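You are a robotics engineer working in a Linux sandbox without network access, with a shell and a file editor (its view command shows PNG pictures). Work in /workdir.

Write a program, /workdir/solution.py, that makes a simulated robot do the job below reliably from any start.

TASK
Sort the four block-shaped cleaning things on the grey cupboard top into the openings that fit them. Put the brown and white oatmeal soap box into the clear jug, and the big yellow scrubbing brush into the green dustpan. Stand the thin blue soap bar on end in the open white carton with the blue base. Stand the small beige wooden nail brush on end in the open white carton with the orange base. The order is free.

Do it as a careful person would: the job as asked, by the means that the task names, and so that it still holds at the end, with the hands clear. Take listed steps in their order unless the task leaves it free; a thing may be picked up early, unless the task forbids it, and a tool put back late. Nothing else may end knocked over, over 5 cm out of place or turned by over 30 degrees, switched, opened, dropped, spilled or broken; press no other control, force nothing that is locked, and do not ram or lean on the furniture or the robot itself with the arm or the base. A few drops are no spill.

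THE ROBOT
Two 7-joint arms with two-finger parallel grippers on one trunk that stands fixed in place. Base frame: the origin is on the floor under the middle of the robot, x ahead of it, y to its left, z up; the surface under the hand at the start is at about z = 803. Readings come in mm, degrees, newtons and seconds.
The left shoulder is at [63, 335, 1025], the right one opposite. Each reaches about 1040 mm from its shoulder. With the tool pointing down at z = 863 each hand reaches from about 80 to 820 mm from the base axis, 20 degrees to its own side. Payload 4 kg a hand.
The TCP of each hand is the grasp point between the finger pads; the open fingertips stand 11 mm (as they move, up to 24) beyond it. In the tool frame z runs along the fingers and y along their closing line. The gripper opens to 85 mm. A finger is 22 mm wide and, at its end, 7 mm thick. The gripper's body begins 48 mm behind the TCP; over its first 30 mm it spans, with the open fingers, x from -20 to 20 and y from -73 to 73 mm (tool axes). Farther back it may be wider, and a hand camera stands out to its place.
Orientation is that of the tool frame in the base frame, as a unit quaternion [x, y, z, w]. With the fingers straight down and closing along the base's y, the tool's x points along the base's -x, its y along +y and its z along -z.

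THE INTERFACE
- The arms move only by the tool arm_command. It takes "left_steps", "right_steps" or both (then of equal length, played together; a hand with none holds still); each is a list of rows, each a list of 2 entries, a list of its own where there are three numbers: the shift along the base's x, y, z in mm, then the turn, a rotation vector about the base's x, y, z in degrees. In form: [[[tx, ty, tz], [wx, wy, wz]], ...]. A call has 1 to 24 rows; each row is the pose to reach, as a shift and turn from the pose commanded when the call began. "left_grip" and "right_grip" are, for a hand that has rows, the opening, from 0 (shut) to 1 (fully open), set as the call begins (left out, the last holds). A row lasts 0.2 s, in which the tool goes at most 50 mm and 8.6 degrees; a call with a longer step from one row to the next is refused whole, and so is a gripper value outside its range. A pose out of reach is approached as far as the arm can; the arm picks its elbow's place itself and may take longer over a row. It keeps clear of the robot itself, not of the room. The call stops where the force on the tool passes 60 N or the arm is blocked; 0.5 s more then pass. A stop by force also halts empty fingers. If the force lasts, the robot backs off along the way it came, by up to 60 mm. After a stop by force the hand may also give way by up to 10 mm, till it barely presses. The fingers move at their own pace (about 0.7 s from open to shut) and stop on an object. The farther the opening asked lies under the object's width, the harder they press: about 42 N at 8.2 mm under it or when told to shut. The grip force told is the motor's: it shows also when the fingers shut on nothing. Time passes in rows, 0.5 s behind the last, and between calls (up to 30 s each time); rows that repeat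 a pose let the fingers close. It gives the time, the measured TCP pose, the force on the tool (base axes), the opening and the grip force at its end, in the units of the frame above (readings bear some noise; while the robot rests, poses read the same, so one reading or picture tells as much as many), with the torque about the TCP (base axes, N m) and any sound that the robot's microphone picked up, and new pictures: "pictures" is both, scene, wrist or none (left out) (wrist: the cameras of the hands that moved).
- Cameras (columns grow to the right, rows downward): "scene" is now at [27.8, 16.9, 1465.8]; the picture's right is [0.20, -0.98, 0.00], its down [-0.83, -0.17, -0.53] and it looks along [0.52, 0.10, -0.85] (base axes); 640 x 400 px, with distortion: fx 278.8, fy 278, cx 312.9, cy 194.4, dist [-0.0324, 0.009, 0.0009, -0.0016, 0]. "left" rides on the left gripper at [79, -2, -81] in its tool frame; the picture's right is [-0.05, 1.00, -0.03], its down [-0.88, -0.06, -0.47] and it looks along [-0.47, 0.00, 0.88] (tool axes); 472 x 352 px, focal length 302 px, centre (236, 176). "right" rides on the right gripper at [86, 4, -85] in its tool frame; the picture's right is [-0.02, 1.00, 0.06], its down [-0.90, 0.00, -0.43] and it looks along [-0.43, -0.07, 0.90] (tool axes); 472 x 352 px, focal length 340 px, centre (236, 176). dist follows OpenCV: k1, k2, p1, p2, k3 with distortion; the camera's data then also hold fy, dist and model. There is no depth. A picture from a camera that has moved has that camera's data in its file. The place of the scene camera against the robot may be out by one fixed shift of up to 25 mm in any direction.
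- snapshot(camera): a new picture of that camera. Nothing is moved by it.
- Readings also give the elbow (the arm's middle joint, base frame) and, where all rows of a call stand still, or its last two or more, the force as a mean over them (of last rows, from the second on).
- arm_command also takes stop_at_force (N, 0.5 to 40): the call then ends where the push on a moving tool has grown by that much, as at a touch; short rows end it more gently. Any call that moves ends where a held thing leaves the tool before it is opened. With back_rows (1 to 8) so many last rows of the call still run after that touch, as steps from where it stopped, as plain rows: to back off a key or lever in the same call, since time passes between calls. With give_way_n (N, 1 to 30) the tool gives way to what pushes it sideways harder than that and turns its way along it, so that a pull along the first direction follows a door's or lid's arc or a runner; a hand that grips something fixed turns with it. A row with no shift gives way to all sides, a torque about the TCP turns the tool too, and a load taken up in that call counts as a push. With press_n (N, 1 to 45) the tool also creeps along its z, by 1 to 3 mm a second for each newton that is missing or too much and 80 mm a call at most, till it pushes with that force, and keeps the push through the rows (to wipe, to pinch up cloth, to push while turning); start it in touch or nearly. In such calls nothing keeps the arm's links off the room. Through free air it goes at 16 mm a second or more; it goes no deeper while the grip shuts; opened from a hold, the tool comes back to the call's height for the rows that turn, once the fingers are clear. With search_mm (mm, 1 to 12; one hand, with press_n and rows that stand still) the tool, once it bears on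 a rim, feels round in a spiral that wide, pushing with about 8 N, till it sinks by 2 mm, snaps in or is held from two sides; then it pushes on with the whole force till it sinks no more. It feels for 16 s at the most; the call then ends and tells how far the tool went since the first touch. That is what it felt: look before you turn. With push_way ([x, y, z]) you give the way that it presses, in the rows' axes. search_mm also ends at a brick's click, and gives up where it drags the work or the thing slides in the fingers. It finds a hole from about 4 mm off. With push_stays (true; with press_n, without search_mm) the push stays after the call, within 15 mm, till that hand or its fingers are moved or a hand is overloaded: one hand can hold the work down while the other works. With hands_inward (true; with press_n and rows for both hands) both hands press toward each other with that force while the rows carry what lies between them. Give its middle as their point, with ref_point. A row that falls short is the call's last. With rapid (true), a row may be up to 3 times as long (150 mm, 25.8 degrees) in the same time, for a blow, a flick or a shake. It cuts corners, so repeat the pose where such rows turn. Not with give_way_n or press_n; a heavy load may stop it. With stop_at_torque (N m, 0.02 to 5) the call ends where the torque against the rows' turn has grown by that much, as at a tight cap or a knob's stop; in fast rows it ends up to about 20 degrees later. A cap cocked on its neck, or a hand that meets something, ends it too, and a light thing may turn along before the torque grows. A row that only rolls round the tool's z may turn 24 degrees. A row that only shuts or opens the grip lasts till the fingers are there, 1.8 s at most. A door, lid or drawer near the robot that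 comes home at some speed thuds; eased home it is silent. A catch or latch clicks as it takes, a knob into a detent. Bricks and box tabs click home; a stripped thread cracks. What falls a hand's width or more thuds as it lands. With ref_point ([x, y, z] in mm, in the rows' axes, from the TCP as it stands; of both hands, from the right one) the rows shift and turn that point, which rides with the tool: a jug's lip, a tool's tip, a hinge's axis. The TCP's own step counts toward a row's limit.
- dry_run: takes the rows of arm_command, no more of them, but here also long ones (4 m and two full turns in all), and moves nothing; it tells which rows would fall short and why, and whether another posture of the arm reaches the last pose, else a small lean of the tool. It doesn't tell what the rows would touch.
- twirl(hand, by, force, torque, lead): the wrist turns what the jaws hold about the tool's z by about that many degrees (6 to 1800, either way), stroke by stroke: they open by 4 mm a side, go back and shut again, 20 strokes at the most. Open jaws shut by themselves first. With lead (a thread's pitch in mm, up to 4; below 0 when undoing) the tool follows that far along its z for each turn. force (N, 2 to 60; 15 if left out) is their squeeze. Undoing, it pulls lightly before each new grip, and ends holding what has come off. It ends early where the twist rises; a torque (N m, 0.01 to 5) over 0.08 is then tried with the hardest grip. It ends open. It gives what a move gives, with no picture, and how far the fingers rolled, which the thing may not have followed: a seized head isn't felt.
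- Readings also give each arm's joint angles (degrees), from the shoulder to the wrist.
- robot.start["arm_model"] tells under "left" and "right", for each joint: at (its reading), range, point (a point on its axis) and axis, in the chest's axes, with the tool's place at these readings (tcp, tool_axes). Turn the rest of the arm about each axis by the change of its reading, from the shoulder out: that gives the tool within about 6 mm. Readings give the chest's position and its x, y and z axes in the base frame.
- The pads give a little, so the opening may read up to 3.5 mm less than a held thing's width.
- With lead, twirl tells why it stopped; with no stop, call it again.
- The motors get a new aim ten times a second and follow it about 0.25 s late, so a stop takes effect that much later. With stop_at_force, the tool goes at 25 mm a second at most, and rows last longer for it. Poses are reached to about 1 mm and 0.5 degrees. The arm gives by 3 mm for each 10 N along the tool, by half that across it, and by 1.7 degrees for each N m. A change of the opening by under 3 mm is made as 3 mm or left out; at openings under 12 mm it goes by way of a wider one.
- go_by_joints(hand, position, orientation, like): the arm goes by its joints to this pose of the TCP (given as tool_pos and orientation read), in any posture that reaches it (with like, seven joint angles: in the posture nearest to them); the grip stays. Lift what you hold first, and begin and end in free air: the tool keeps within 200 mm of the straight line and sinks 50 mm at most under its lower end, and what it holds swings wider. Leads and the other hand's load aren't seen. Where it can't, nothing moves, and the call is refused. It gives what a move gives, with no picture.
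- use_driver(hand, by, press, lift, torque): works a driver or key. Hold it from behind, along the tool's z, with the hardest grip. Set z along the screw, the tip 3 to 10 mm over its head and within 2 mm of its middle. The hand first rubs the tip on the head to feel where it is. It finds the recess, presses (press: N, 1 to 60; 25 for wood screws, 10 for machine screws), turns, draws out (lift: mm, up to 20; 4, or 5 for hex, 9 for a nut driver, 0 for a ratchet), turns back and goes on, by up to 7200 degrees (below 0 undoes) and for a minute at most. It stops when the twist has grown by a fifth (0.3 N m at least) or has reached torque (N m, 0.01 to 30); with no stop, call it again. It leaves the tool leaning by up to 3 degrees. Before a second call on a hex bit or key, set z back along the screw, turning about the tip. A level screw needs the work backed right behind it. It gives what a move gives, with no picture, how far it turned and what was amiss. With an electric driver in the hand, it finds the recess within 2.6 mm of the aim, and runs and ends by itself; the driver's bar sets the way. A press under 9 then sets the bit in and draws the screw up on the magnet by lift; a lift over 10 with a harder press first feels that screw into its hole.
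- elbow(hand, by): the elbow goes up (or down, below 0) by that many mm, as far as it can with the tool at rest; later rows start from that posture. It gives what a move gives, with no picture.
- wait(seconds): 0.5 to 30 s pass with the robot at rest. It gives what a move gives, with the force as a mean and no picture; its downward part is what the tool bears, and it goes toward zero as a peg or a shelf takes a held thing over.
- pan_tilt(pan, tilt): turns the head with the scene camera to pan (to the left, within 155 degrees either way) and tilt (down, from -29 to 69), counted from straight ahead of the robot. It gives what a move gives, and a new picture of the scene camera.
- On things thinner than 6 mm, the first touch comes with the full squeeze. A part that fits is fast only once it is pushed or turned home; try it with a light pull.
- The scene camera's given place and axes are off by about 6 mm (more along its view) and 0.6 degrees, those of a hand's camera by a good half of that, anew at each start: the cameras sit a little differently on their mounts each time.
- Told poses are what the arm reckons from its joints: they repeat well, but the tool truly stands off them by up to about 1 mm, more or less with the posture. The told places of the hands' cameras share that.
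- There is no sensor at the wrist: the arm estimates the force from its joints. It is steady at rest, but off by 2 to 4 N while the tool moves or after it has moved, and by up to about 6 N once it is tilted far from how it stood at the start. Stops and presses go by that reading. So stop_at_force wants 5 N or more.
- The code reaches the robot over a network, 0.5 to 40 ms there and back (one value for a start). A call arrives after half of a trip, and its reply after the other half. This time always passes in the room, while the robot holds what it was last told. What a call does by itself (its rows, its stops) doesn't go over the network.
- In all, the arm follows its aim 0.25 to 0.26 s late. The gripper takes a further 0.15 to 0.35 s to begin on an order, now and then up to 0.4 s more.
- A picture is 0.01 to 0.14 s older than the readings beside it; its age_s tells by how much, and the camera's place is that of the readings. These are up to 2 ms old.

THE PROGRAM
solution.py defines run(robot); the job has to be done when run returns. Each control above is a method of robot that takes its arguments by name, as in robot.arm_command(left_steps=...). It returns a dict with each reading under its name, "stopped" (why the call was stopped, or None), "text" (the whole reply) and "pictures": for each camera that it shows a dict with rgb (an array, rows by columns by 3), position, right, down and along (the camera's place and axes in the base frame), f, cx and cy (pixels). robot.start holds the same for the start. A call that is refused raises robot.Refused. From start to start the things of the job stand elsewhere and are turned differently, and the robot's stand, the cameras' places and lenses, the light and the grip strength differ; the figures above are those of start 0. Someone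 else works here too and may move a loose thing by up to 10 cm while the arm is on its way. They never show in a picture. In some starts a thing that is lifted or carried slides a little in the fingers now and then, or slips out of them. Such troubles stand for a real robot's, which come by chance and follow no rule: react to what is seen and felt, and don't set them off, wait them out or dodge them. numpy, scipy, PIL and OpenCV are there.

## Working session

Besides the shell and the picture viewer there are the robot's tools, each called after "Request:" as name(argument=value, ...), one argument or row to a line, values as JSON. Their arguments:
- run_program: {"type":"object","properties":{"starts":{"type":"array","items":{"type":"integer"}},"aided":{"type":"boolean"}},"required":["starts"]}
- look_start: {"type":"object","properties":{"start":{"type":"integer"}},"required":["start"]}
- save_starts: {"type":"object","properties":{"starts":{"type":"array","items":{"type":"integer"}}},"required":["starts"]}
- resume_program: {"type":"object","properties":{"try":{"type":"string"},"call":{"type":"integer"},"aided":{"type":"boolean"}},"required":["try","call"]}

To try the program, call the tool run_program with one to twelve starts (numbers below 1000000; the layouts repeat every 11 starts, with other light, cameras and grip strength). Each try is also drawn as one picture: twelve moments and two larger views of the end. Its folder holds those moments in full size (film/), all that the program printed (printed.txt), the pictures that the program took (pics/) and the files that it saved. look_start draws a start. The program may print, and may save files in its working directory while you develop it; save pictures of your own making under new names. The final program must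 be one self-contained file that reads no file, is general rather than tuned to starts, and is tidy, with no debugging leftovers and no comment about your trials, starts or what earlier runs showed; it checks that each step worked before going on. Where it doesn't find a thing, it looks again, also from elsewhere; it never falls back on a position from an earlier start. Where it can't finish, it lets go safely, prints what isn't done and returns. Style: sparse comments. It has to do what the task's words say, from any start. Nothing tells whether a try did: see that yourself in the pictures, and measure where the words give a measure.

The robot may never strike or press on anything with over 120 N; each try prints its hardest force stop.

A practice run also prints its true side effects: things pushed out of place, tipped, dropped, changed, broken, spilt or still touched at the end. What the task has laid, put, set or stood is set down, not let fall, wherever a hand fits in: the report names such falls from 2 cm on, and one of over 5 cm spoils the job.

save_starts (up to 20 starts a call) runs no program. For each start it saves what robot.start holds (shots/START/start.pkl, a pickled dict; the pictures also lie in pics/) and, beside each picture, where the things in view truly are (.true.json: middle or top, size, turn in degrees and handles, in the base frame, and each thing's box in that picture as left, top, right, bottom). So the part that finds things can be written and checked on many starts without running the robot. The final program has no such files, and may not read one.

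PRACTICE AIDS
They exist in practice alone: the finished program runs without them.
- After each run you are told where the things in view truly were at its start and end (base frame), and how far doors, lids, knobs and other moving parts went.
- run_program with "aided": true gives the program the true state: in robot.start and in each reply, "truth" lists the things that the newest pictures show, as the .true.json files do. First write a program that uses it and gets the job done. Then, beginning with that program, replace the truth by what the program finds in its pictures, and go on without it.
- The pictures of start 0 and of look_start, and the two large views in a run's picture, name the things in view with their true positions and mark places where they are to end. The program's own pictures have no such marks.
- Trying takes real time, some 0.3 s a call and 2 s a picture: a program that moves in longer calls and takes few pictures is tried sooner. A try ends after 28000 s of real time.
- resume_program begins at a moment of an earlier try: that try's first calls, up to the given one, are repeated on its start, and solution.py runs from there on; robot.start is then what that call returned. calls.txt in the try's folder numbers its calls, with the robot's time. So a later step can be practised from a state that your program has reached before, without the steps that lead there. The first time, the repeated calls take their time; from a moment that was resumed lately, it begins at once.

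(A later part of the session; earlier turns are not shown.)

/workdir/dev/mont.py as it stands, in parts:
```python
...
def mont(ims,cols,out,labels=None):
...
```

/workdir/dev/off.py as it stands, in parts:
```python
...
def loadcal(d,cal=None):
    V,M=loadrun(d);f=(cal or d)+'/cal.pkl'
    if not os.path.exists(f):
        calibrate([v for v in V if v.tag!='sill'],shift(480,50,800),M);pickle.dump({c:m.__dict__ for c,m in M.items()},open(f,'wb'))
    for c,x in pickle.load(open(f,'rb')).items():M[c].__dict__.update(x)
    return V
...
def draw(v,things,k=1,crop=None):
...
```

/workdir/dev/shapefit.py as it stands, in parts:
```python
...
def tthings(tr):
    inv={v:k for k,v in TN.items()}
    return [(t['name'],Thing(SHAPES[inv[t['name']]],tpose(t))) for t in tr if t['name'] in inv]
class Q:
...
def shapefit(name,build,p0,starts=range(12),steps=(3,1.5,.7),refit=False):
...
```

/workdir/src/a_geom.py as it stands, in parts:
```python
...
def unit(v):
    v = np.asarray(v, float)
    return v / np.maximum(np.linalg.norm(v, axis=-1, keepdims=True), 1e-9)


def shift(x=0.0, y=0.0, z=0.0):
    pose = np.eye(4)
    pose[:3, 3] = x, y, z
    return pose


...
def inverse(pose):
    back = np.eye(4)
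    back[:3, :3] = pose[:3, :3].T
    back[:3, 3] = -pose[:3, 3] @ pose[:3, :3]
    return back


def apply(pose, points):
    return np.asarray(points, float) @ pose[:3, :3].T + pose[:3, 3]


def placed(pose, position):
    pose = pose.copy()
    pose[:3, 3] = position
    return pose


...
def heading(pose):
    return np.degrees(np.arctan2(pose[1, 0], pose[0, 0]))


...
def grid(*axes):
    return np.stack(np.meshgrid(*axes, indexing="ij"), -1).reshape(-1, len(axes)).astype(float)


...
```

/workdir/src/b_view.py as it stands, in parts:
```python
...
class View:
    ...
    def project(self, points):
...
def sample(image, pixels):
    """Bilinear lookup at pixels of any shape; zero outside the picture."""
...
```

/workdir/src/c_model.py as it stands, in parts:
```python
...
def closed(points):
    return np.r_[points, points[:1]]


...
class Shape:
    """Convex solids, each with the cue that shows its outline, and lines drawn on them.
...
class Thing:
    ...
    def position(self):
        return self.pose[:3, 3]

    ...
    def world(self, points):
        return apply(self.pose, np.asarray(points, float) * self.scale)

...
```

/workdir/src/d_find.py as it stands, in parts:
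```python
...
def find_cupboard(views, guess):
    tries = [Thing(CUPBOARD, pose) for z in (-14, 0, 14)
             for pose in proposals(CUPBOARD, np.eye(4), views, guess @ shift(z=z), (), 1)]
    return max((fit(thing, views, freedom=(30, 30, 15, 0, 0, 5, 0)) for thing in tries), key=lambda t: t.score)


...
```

```bash
cd /workdir && grep -n '"hole"' src/d_find.py && cat > t10.py <<'EOF'
exec(open('dev/shapefit.py').read())
ims=[]
for s in (0,1,2,3,4,5,7,10):
    V=loadcal(f'runs/006_start{s}');tt=tthings(V[0].truth)
    for n,th in tt:
        if n!='light bulb box':continue
        for v in V:
            if v.camera=='scene':continue
            px=v.project(th.world(th.shape.corners))
            if (sample(v.map('free'),px)>0).all() and np.linalg.norm(v.eye-th.position)<430:
                ims.append(draw(v,[th],3,(th.position+[0,0,70],440)))
print(len(ims));mont(ims[:20],5,'v/m.png')
EOF
python t10.py
```

```text
58:        response = {"crack": -crest, "hole": -0.5 * drop}.get(cue, drop) / 0.045
137:                -2.5 * colour.mean(2) + 1.4 if cue == "hole" else 0 * free
21
```

View /workdir/v/m.png

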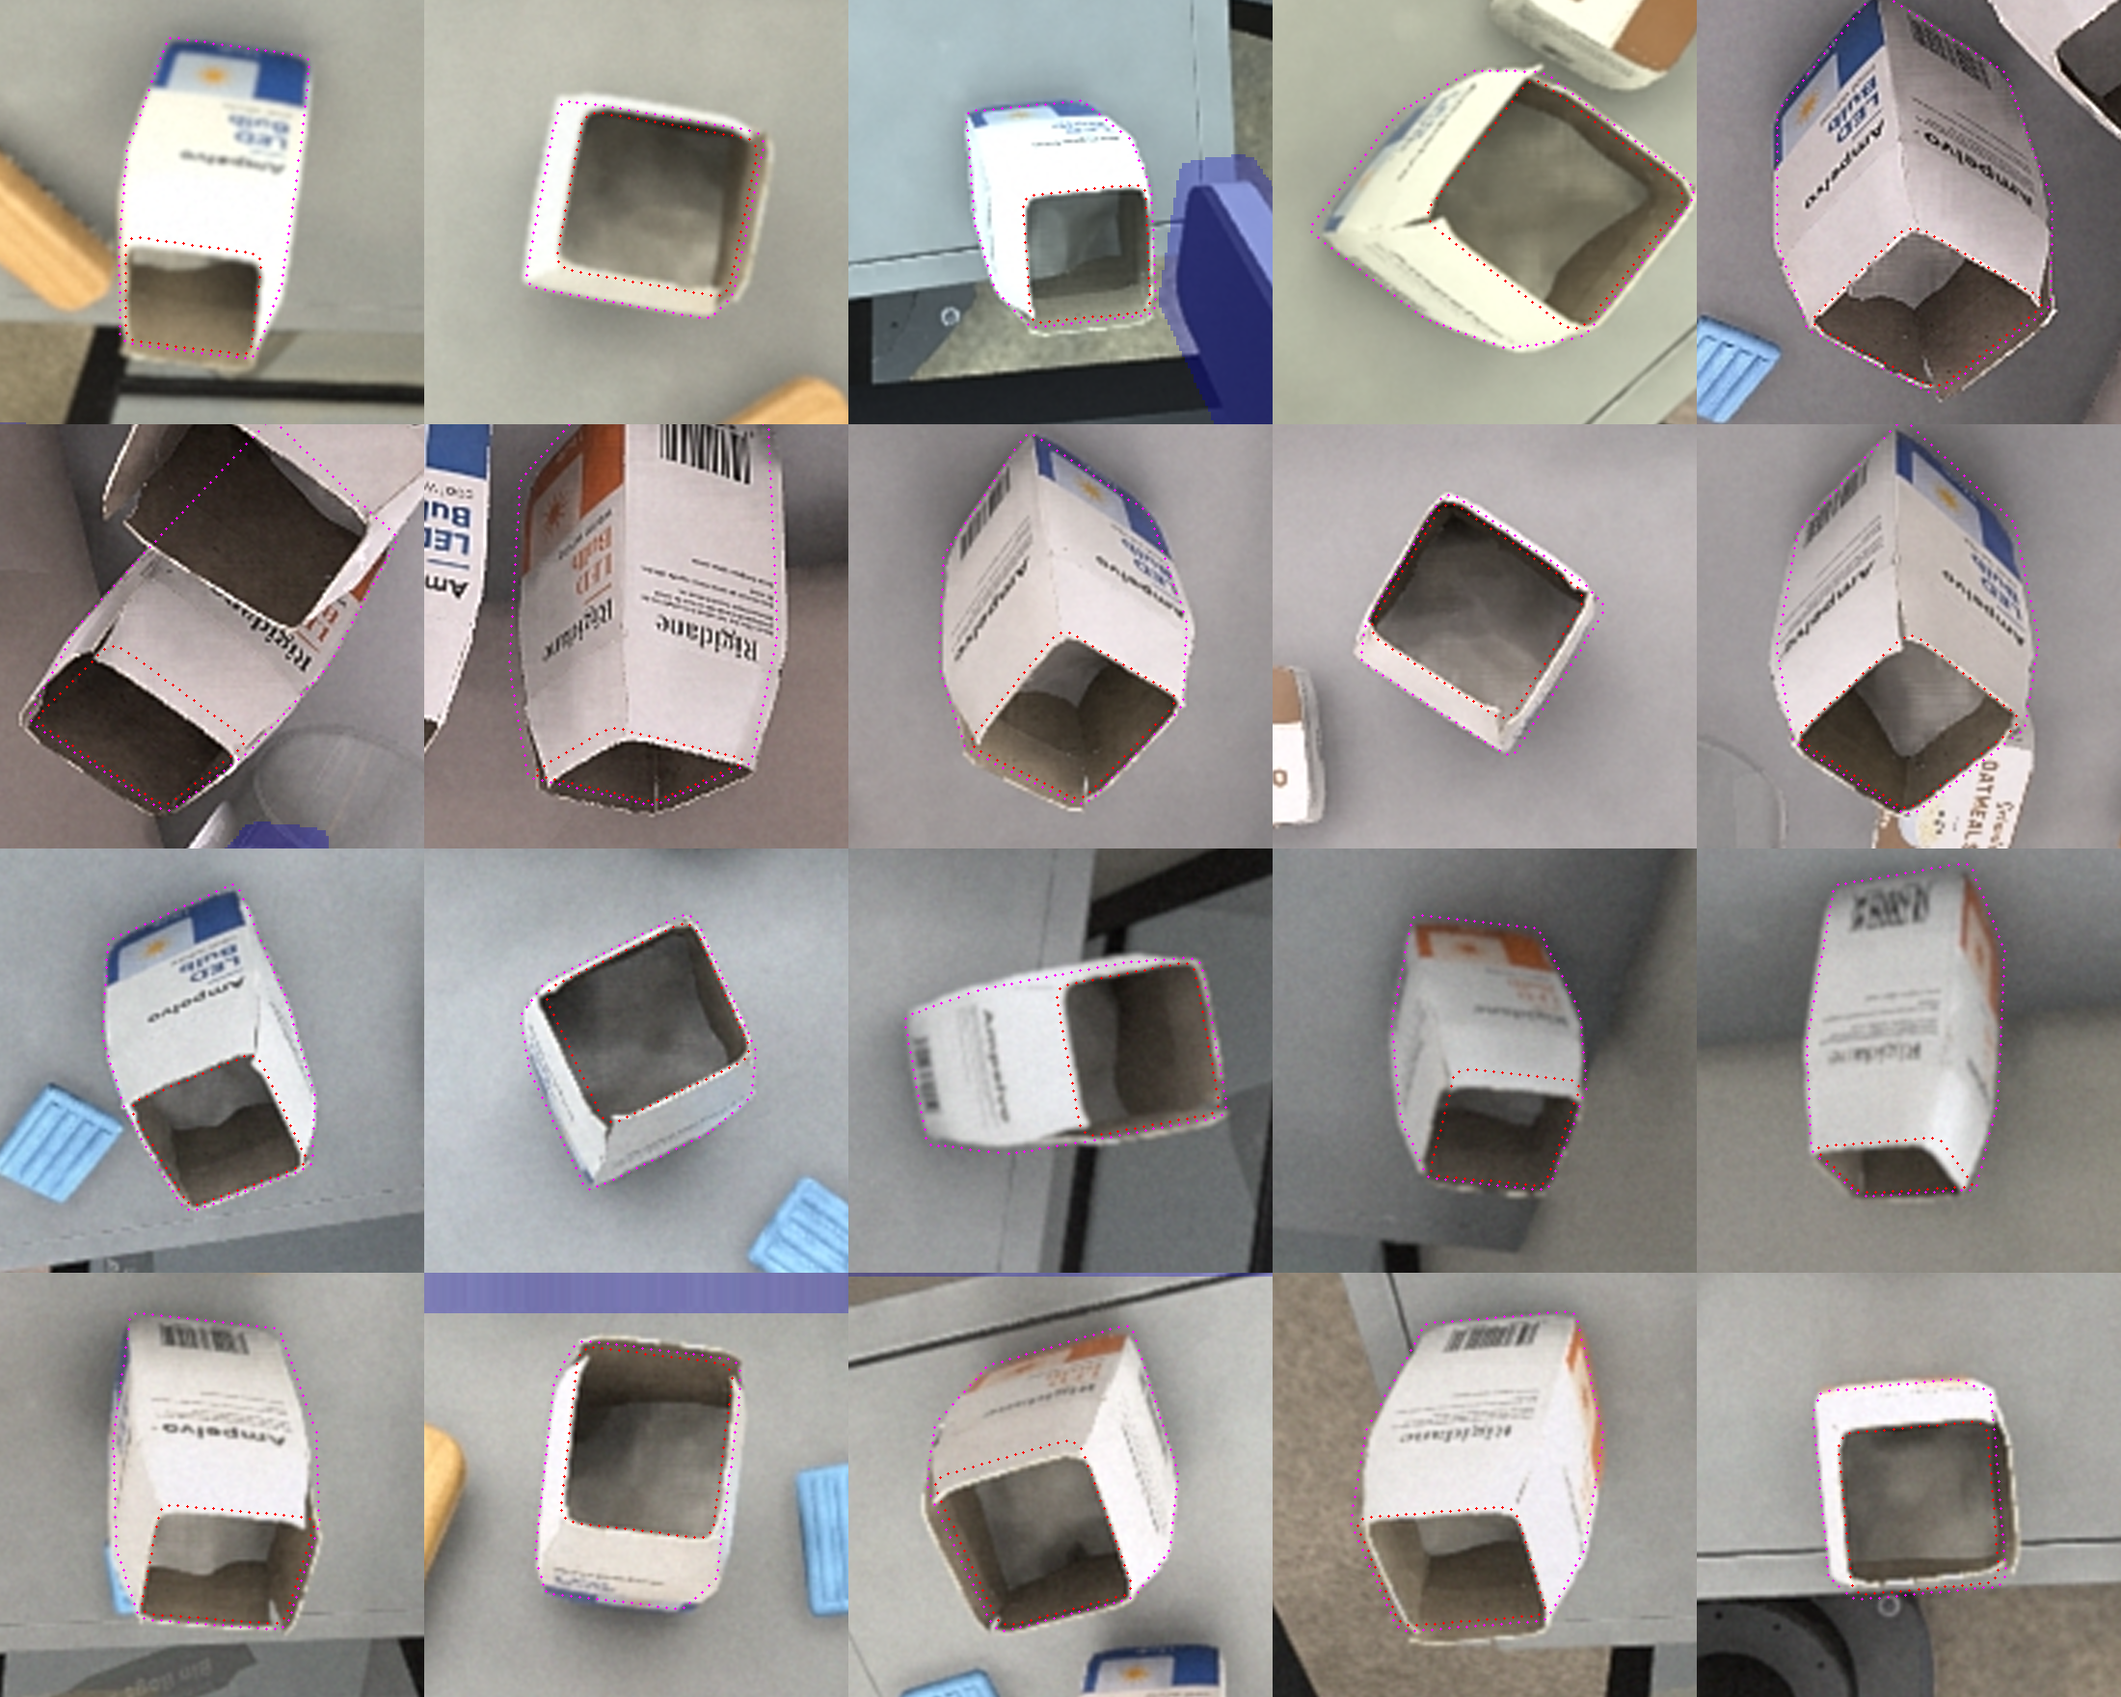

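```bash
cd /workdir && cat > t9.py <<'EOF'
exec(open('dev/shapefit.py').read())
print([[t['yaw'] for t in loadcal(f'runs/006_start{s}')[0].truth if t['name']=='light bulb box'] for s in range(12)])
def quad(p):
    c=np.array(p).reshape(4,3);out=[]
    for i in range(4):
        out+= [c[i]+unit(c[i-1]-c[i])*2.5,c[i]+unit(c[(i+1)%4]-c[i])*2.5]
    return np.array(out)
def rq(x0,x1,y0,y1,z): return quad([(x1,y1,z),(x0,y1,z),(x0,y0,z),(x1,y0,z)])
if sys.argv[1]=='a':
  shapefit('light bulb box',lambda *p:Q([],[("hole", closed(quad(p)), UP)]),[22,24.5,120,-22,24.5,120,-22,-25.5,120,22,-25.5,120],range(0,12),steps=(1.5,1,.7,.5))
else:
  shapefit('light bulb box',lambda *p:Q([("plain", np.r_[rq(*p[:4],0),rq(*p[4:9]),rq(*p[9:13],120.5)])]),[-29,29,-27,31,-30,30,-30,33,77,-23,23,-27,26],range(0,12),steps=(1.5,1,.7,.5))
EOF
(time python t9.py a) > /tmp/a.txt 2>&1 & (time python t9.py b) > /tmp/b.txt 2>&1; wait; cat /tmp/a.txt /tmp/b.txt | grep -v -e user -e sys
```

```text
[[-10.0, 16.0], [-89.0, 13.0], [97.0, 2.0], [63.0, -37.0], [-33.0, -89.0], [-158.0, 6.0], [57.0, -5.0], [-76.0, 177.0], [55.0, -66.0], [121.0, 103.0], [80.0, -88.0], [-10.0, 16.0]]
light bulb box 1.5 0.394 [ 22.   24.5 120.  -22.   24.5 120.  -22.  -25.5 121.5  22.  -25.5 120. ]
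light bulb box 1 0.406 [ 22.   25.5 121.  -22.   24.5 120.  -22.  -26.5 120.5  21.  -25.5 120. ]
light bulb box 0.7 0.408 [ 22.   25.5 121.  -22.   24.5 120.7 -22.  -25.8 120.5  21.  -26.2 120. ]
light bulb box 0.5 0.408 [ 22.   25.5 121.  -22.   24.5 120.7 -22.  -25.8 120.5  21.  -26.2 120. ]

real	0m10.336s
[[-10.0, 16.0], [-89.0, 13.0], [97.0, 2.0], [63.0, -37.0], [-33.0, -89.0], [-158.0, 6.0], [57.0, -5.0], [-76.0, 177.0], [55.0, -66.0], [121.0, 103.0], [80.0, -88.0], [-10.0, 16.0]]
light bulb box 1.5 0.513 [-29.   29.  -27.   31.  -30.   30.  -28.5  33.   77.  -21.5  21.5 -25.5  26. ]
light bulb box 1 0.521 [-29.   30.  -27.   31.  -31.   31.  -27.5  33.   77.  -21.5  21.5 -26.5  26. ]
light bulb box 0.7 0.524 [-29.   29.3 -27.   30.3 -31.   31.  -27.5  33.   76.3 -21.5  21.5 -25.8  26. ]
light bulb box 0.5 0.526 [-29.   29.3 -27.   30.8 -31.   31.  -28.   33.   76.3 -22.   21.5 -25.8  26. ]

real	0m15.592s
```

```bash
cd /workdir && cat > t9.py <<'EOF'
exec(open('dev/shapefit.py').read())
# per-line offsets in mm (sideways, and height) relative to a fit with the true height
CB=Shape([(None, grid((-218, 200), (-400, 400), (-20, 0)))],
                 [("crack", np.array([(-201.5, 400, 0), (-201.5, -400, 0)]), UP),
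                  ("plain", closed(np.array([(-219, -400, 0), (200, -400, 0), (200, 400, 0), (-219, 400, 0.0)])), UP)])
L={'crack':("crack",[(-201.5, 400, 0), (-201.5, -400, 0)],0),'front':("plain",[(-219, 400, 0), (-219, -400, 0)],0),'back':("plain",[(200, 400, 0), (200, -400, 0)],0),
'left':("plain",[(200, 400, 0), (-200, 400, 0)],1),'right':("plain",[(200, -400, 0), (-200, -400, 0)],1)}
P={}
for s in range(12):
    V=loadcal(f'runs/006_start{s}');z=V[0].truth[0]['foot_top_z'][0]
    c=find_cupboard(V,shift(480,50,800))
    c=max((fit(Thing(CB,placed(c.pose,[c.position[0]+d,c.position[1],z])),V) for d in (-17,0,17)),key=lambda t:t.score)
    P[s]=c.pose;o=[]
    for k,(cue,l,ax) in L.items():
        f=[0]*7;f[ax]=10;f[2]=10
        t=fit(Thing(Q([],[(cue,np.array(l,float),UP)]),c.pose),V,(),f,c.pose,(4,3,2,2));d=apply(inverse(c.pose),t.position)
        o.append(f'{k} {d[ax]:5.1f} {d[2]:5.1f} {t.score:.2f}')
    print(s,c.position,round(heading(c.pose),1),' | '.join(o))
pickle.dump(P,open('dev/cup.pkl','wb'))
ims=[]
for s in (0,3,7):
    V=loadcal(f'runs/006_start{s}')
    t=Thing(Q([],[('rim',np.array([(165,-600,z),(165,600,z)],float),(-1,0,0)) for z in (250,280)]),P[s])
    ims+=[draw(v,[t],1.5 if v.camera!='scene' else 1.1) for v in (V[0],V[6],V[7])]
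mont(ims,3,'v/m.png')
EOF
python t9.py
```

```text
0 [473.7  54.2 803. ] -2.2 crack  -0.2  -1.0 0.47 | front  -1.5  -1.3 0.63 | back  -2.6   4.6 0.36 | left   1.7   0.6 0.30 | right  -0.2   0.1 0.61
1 [486.6 112.5 791. ] 2.4 crack  -0.0  -0.8 0.64 | front  -1.0  -1.5 0.70 | back  -3.8   3.7 0.42 | left  -3.2  -0.7 0.71 | right  -0.0  -0.4 0.76
2 [479.6 -13.8 804. ] -2.4 crack  -0.6  -2.3 0.62 | front  -1.6  -2.4 0.68 | back  -1.5   1.0 0.47 | left   0.8  -1.9 0.35 | right   0.5  -0.3 0.72
3 [494.   34.1 806. ] 2.2 crack  -0.4  -1.3 0.78 | front  -1.5  -2.3 0.80 | back  -2.4   3.3 0.41 | left  -1.9   1.9 0.41 | right  -0.2  -0.2 0.76
4 [509.   11.7 805. ] 0.4 crack  -0.4  -1.4 0.70 | front  -1.6  -2.6 0.85 | back  -1.0   0.8 0.46 | left  -2.7   2.2 0.69 | right  -0.4  -1.1 0.75
5 [479.7  73.3 801. ] 6.4 crack  -1.4  -3.6 0.74 | front  -2.5  -4.0 0.76 | back   1.3  -3.9 0.23 | left   0.3  -0.4 0.62 | right  -0.5  -0.9 0.64
6 [526.8 134.8 798. ] 6.4 crack  -0.0  -1.1 0.67 | front  -1.2  -2.1 0.79 | back  -5.4   7.0 0.44 | left   1.5  -0.9 0.77 | right  -0.3   0.2 0.65
7 [457.1  37.9 804. ] -3.9 crack  -0.6  -2.4 0.52 | front  -1.7  -2.9 0.81 | back  -1.8  -0.2 0.34 | left  -1.5  -2.0 0.66 | right   1.2   0.3 0.43
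8 [495.6 111.2 796. ] 3.5 crack  -0.2  -1.0 0.83 | front  -1.3  -2.1 0.92 | back  -2.2   2.8 0.39 | left  -1.0   0.3 0.40 | right  -0.1  -0.3 0.79
9 [516.8  11.1 805. ] 1.0 crack  -0.6  -2.1 0.79 | front  -1.6  -2.9 0.80 | back  -0.8  -0.7 0.35 | left  -0.3  -0.9 0.38 | right  -0.3  -0.8 0.74
10 [544.3  81.  793. ] -1.1 crack  -0.4  -2.6 0.72 | front  -1.5  -3.4 0.77 | back  -1.3   1.2 0.42 | left   0.9  -0.6 0.68 | right  -0.1  -0.1 0.74
11 [474.8  55.8 803. ] -2.3 crack  -0.6  -1.9 0.61 | front  -1.8  -2.6 0.72 | back  -1.0   2.2 0.35 | left  -0.4   1.1 0.33 | right  -0.8  -0.9 0.68
```

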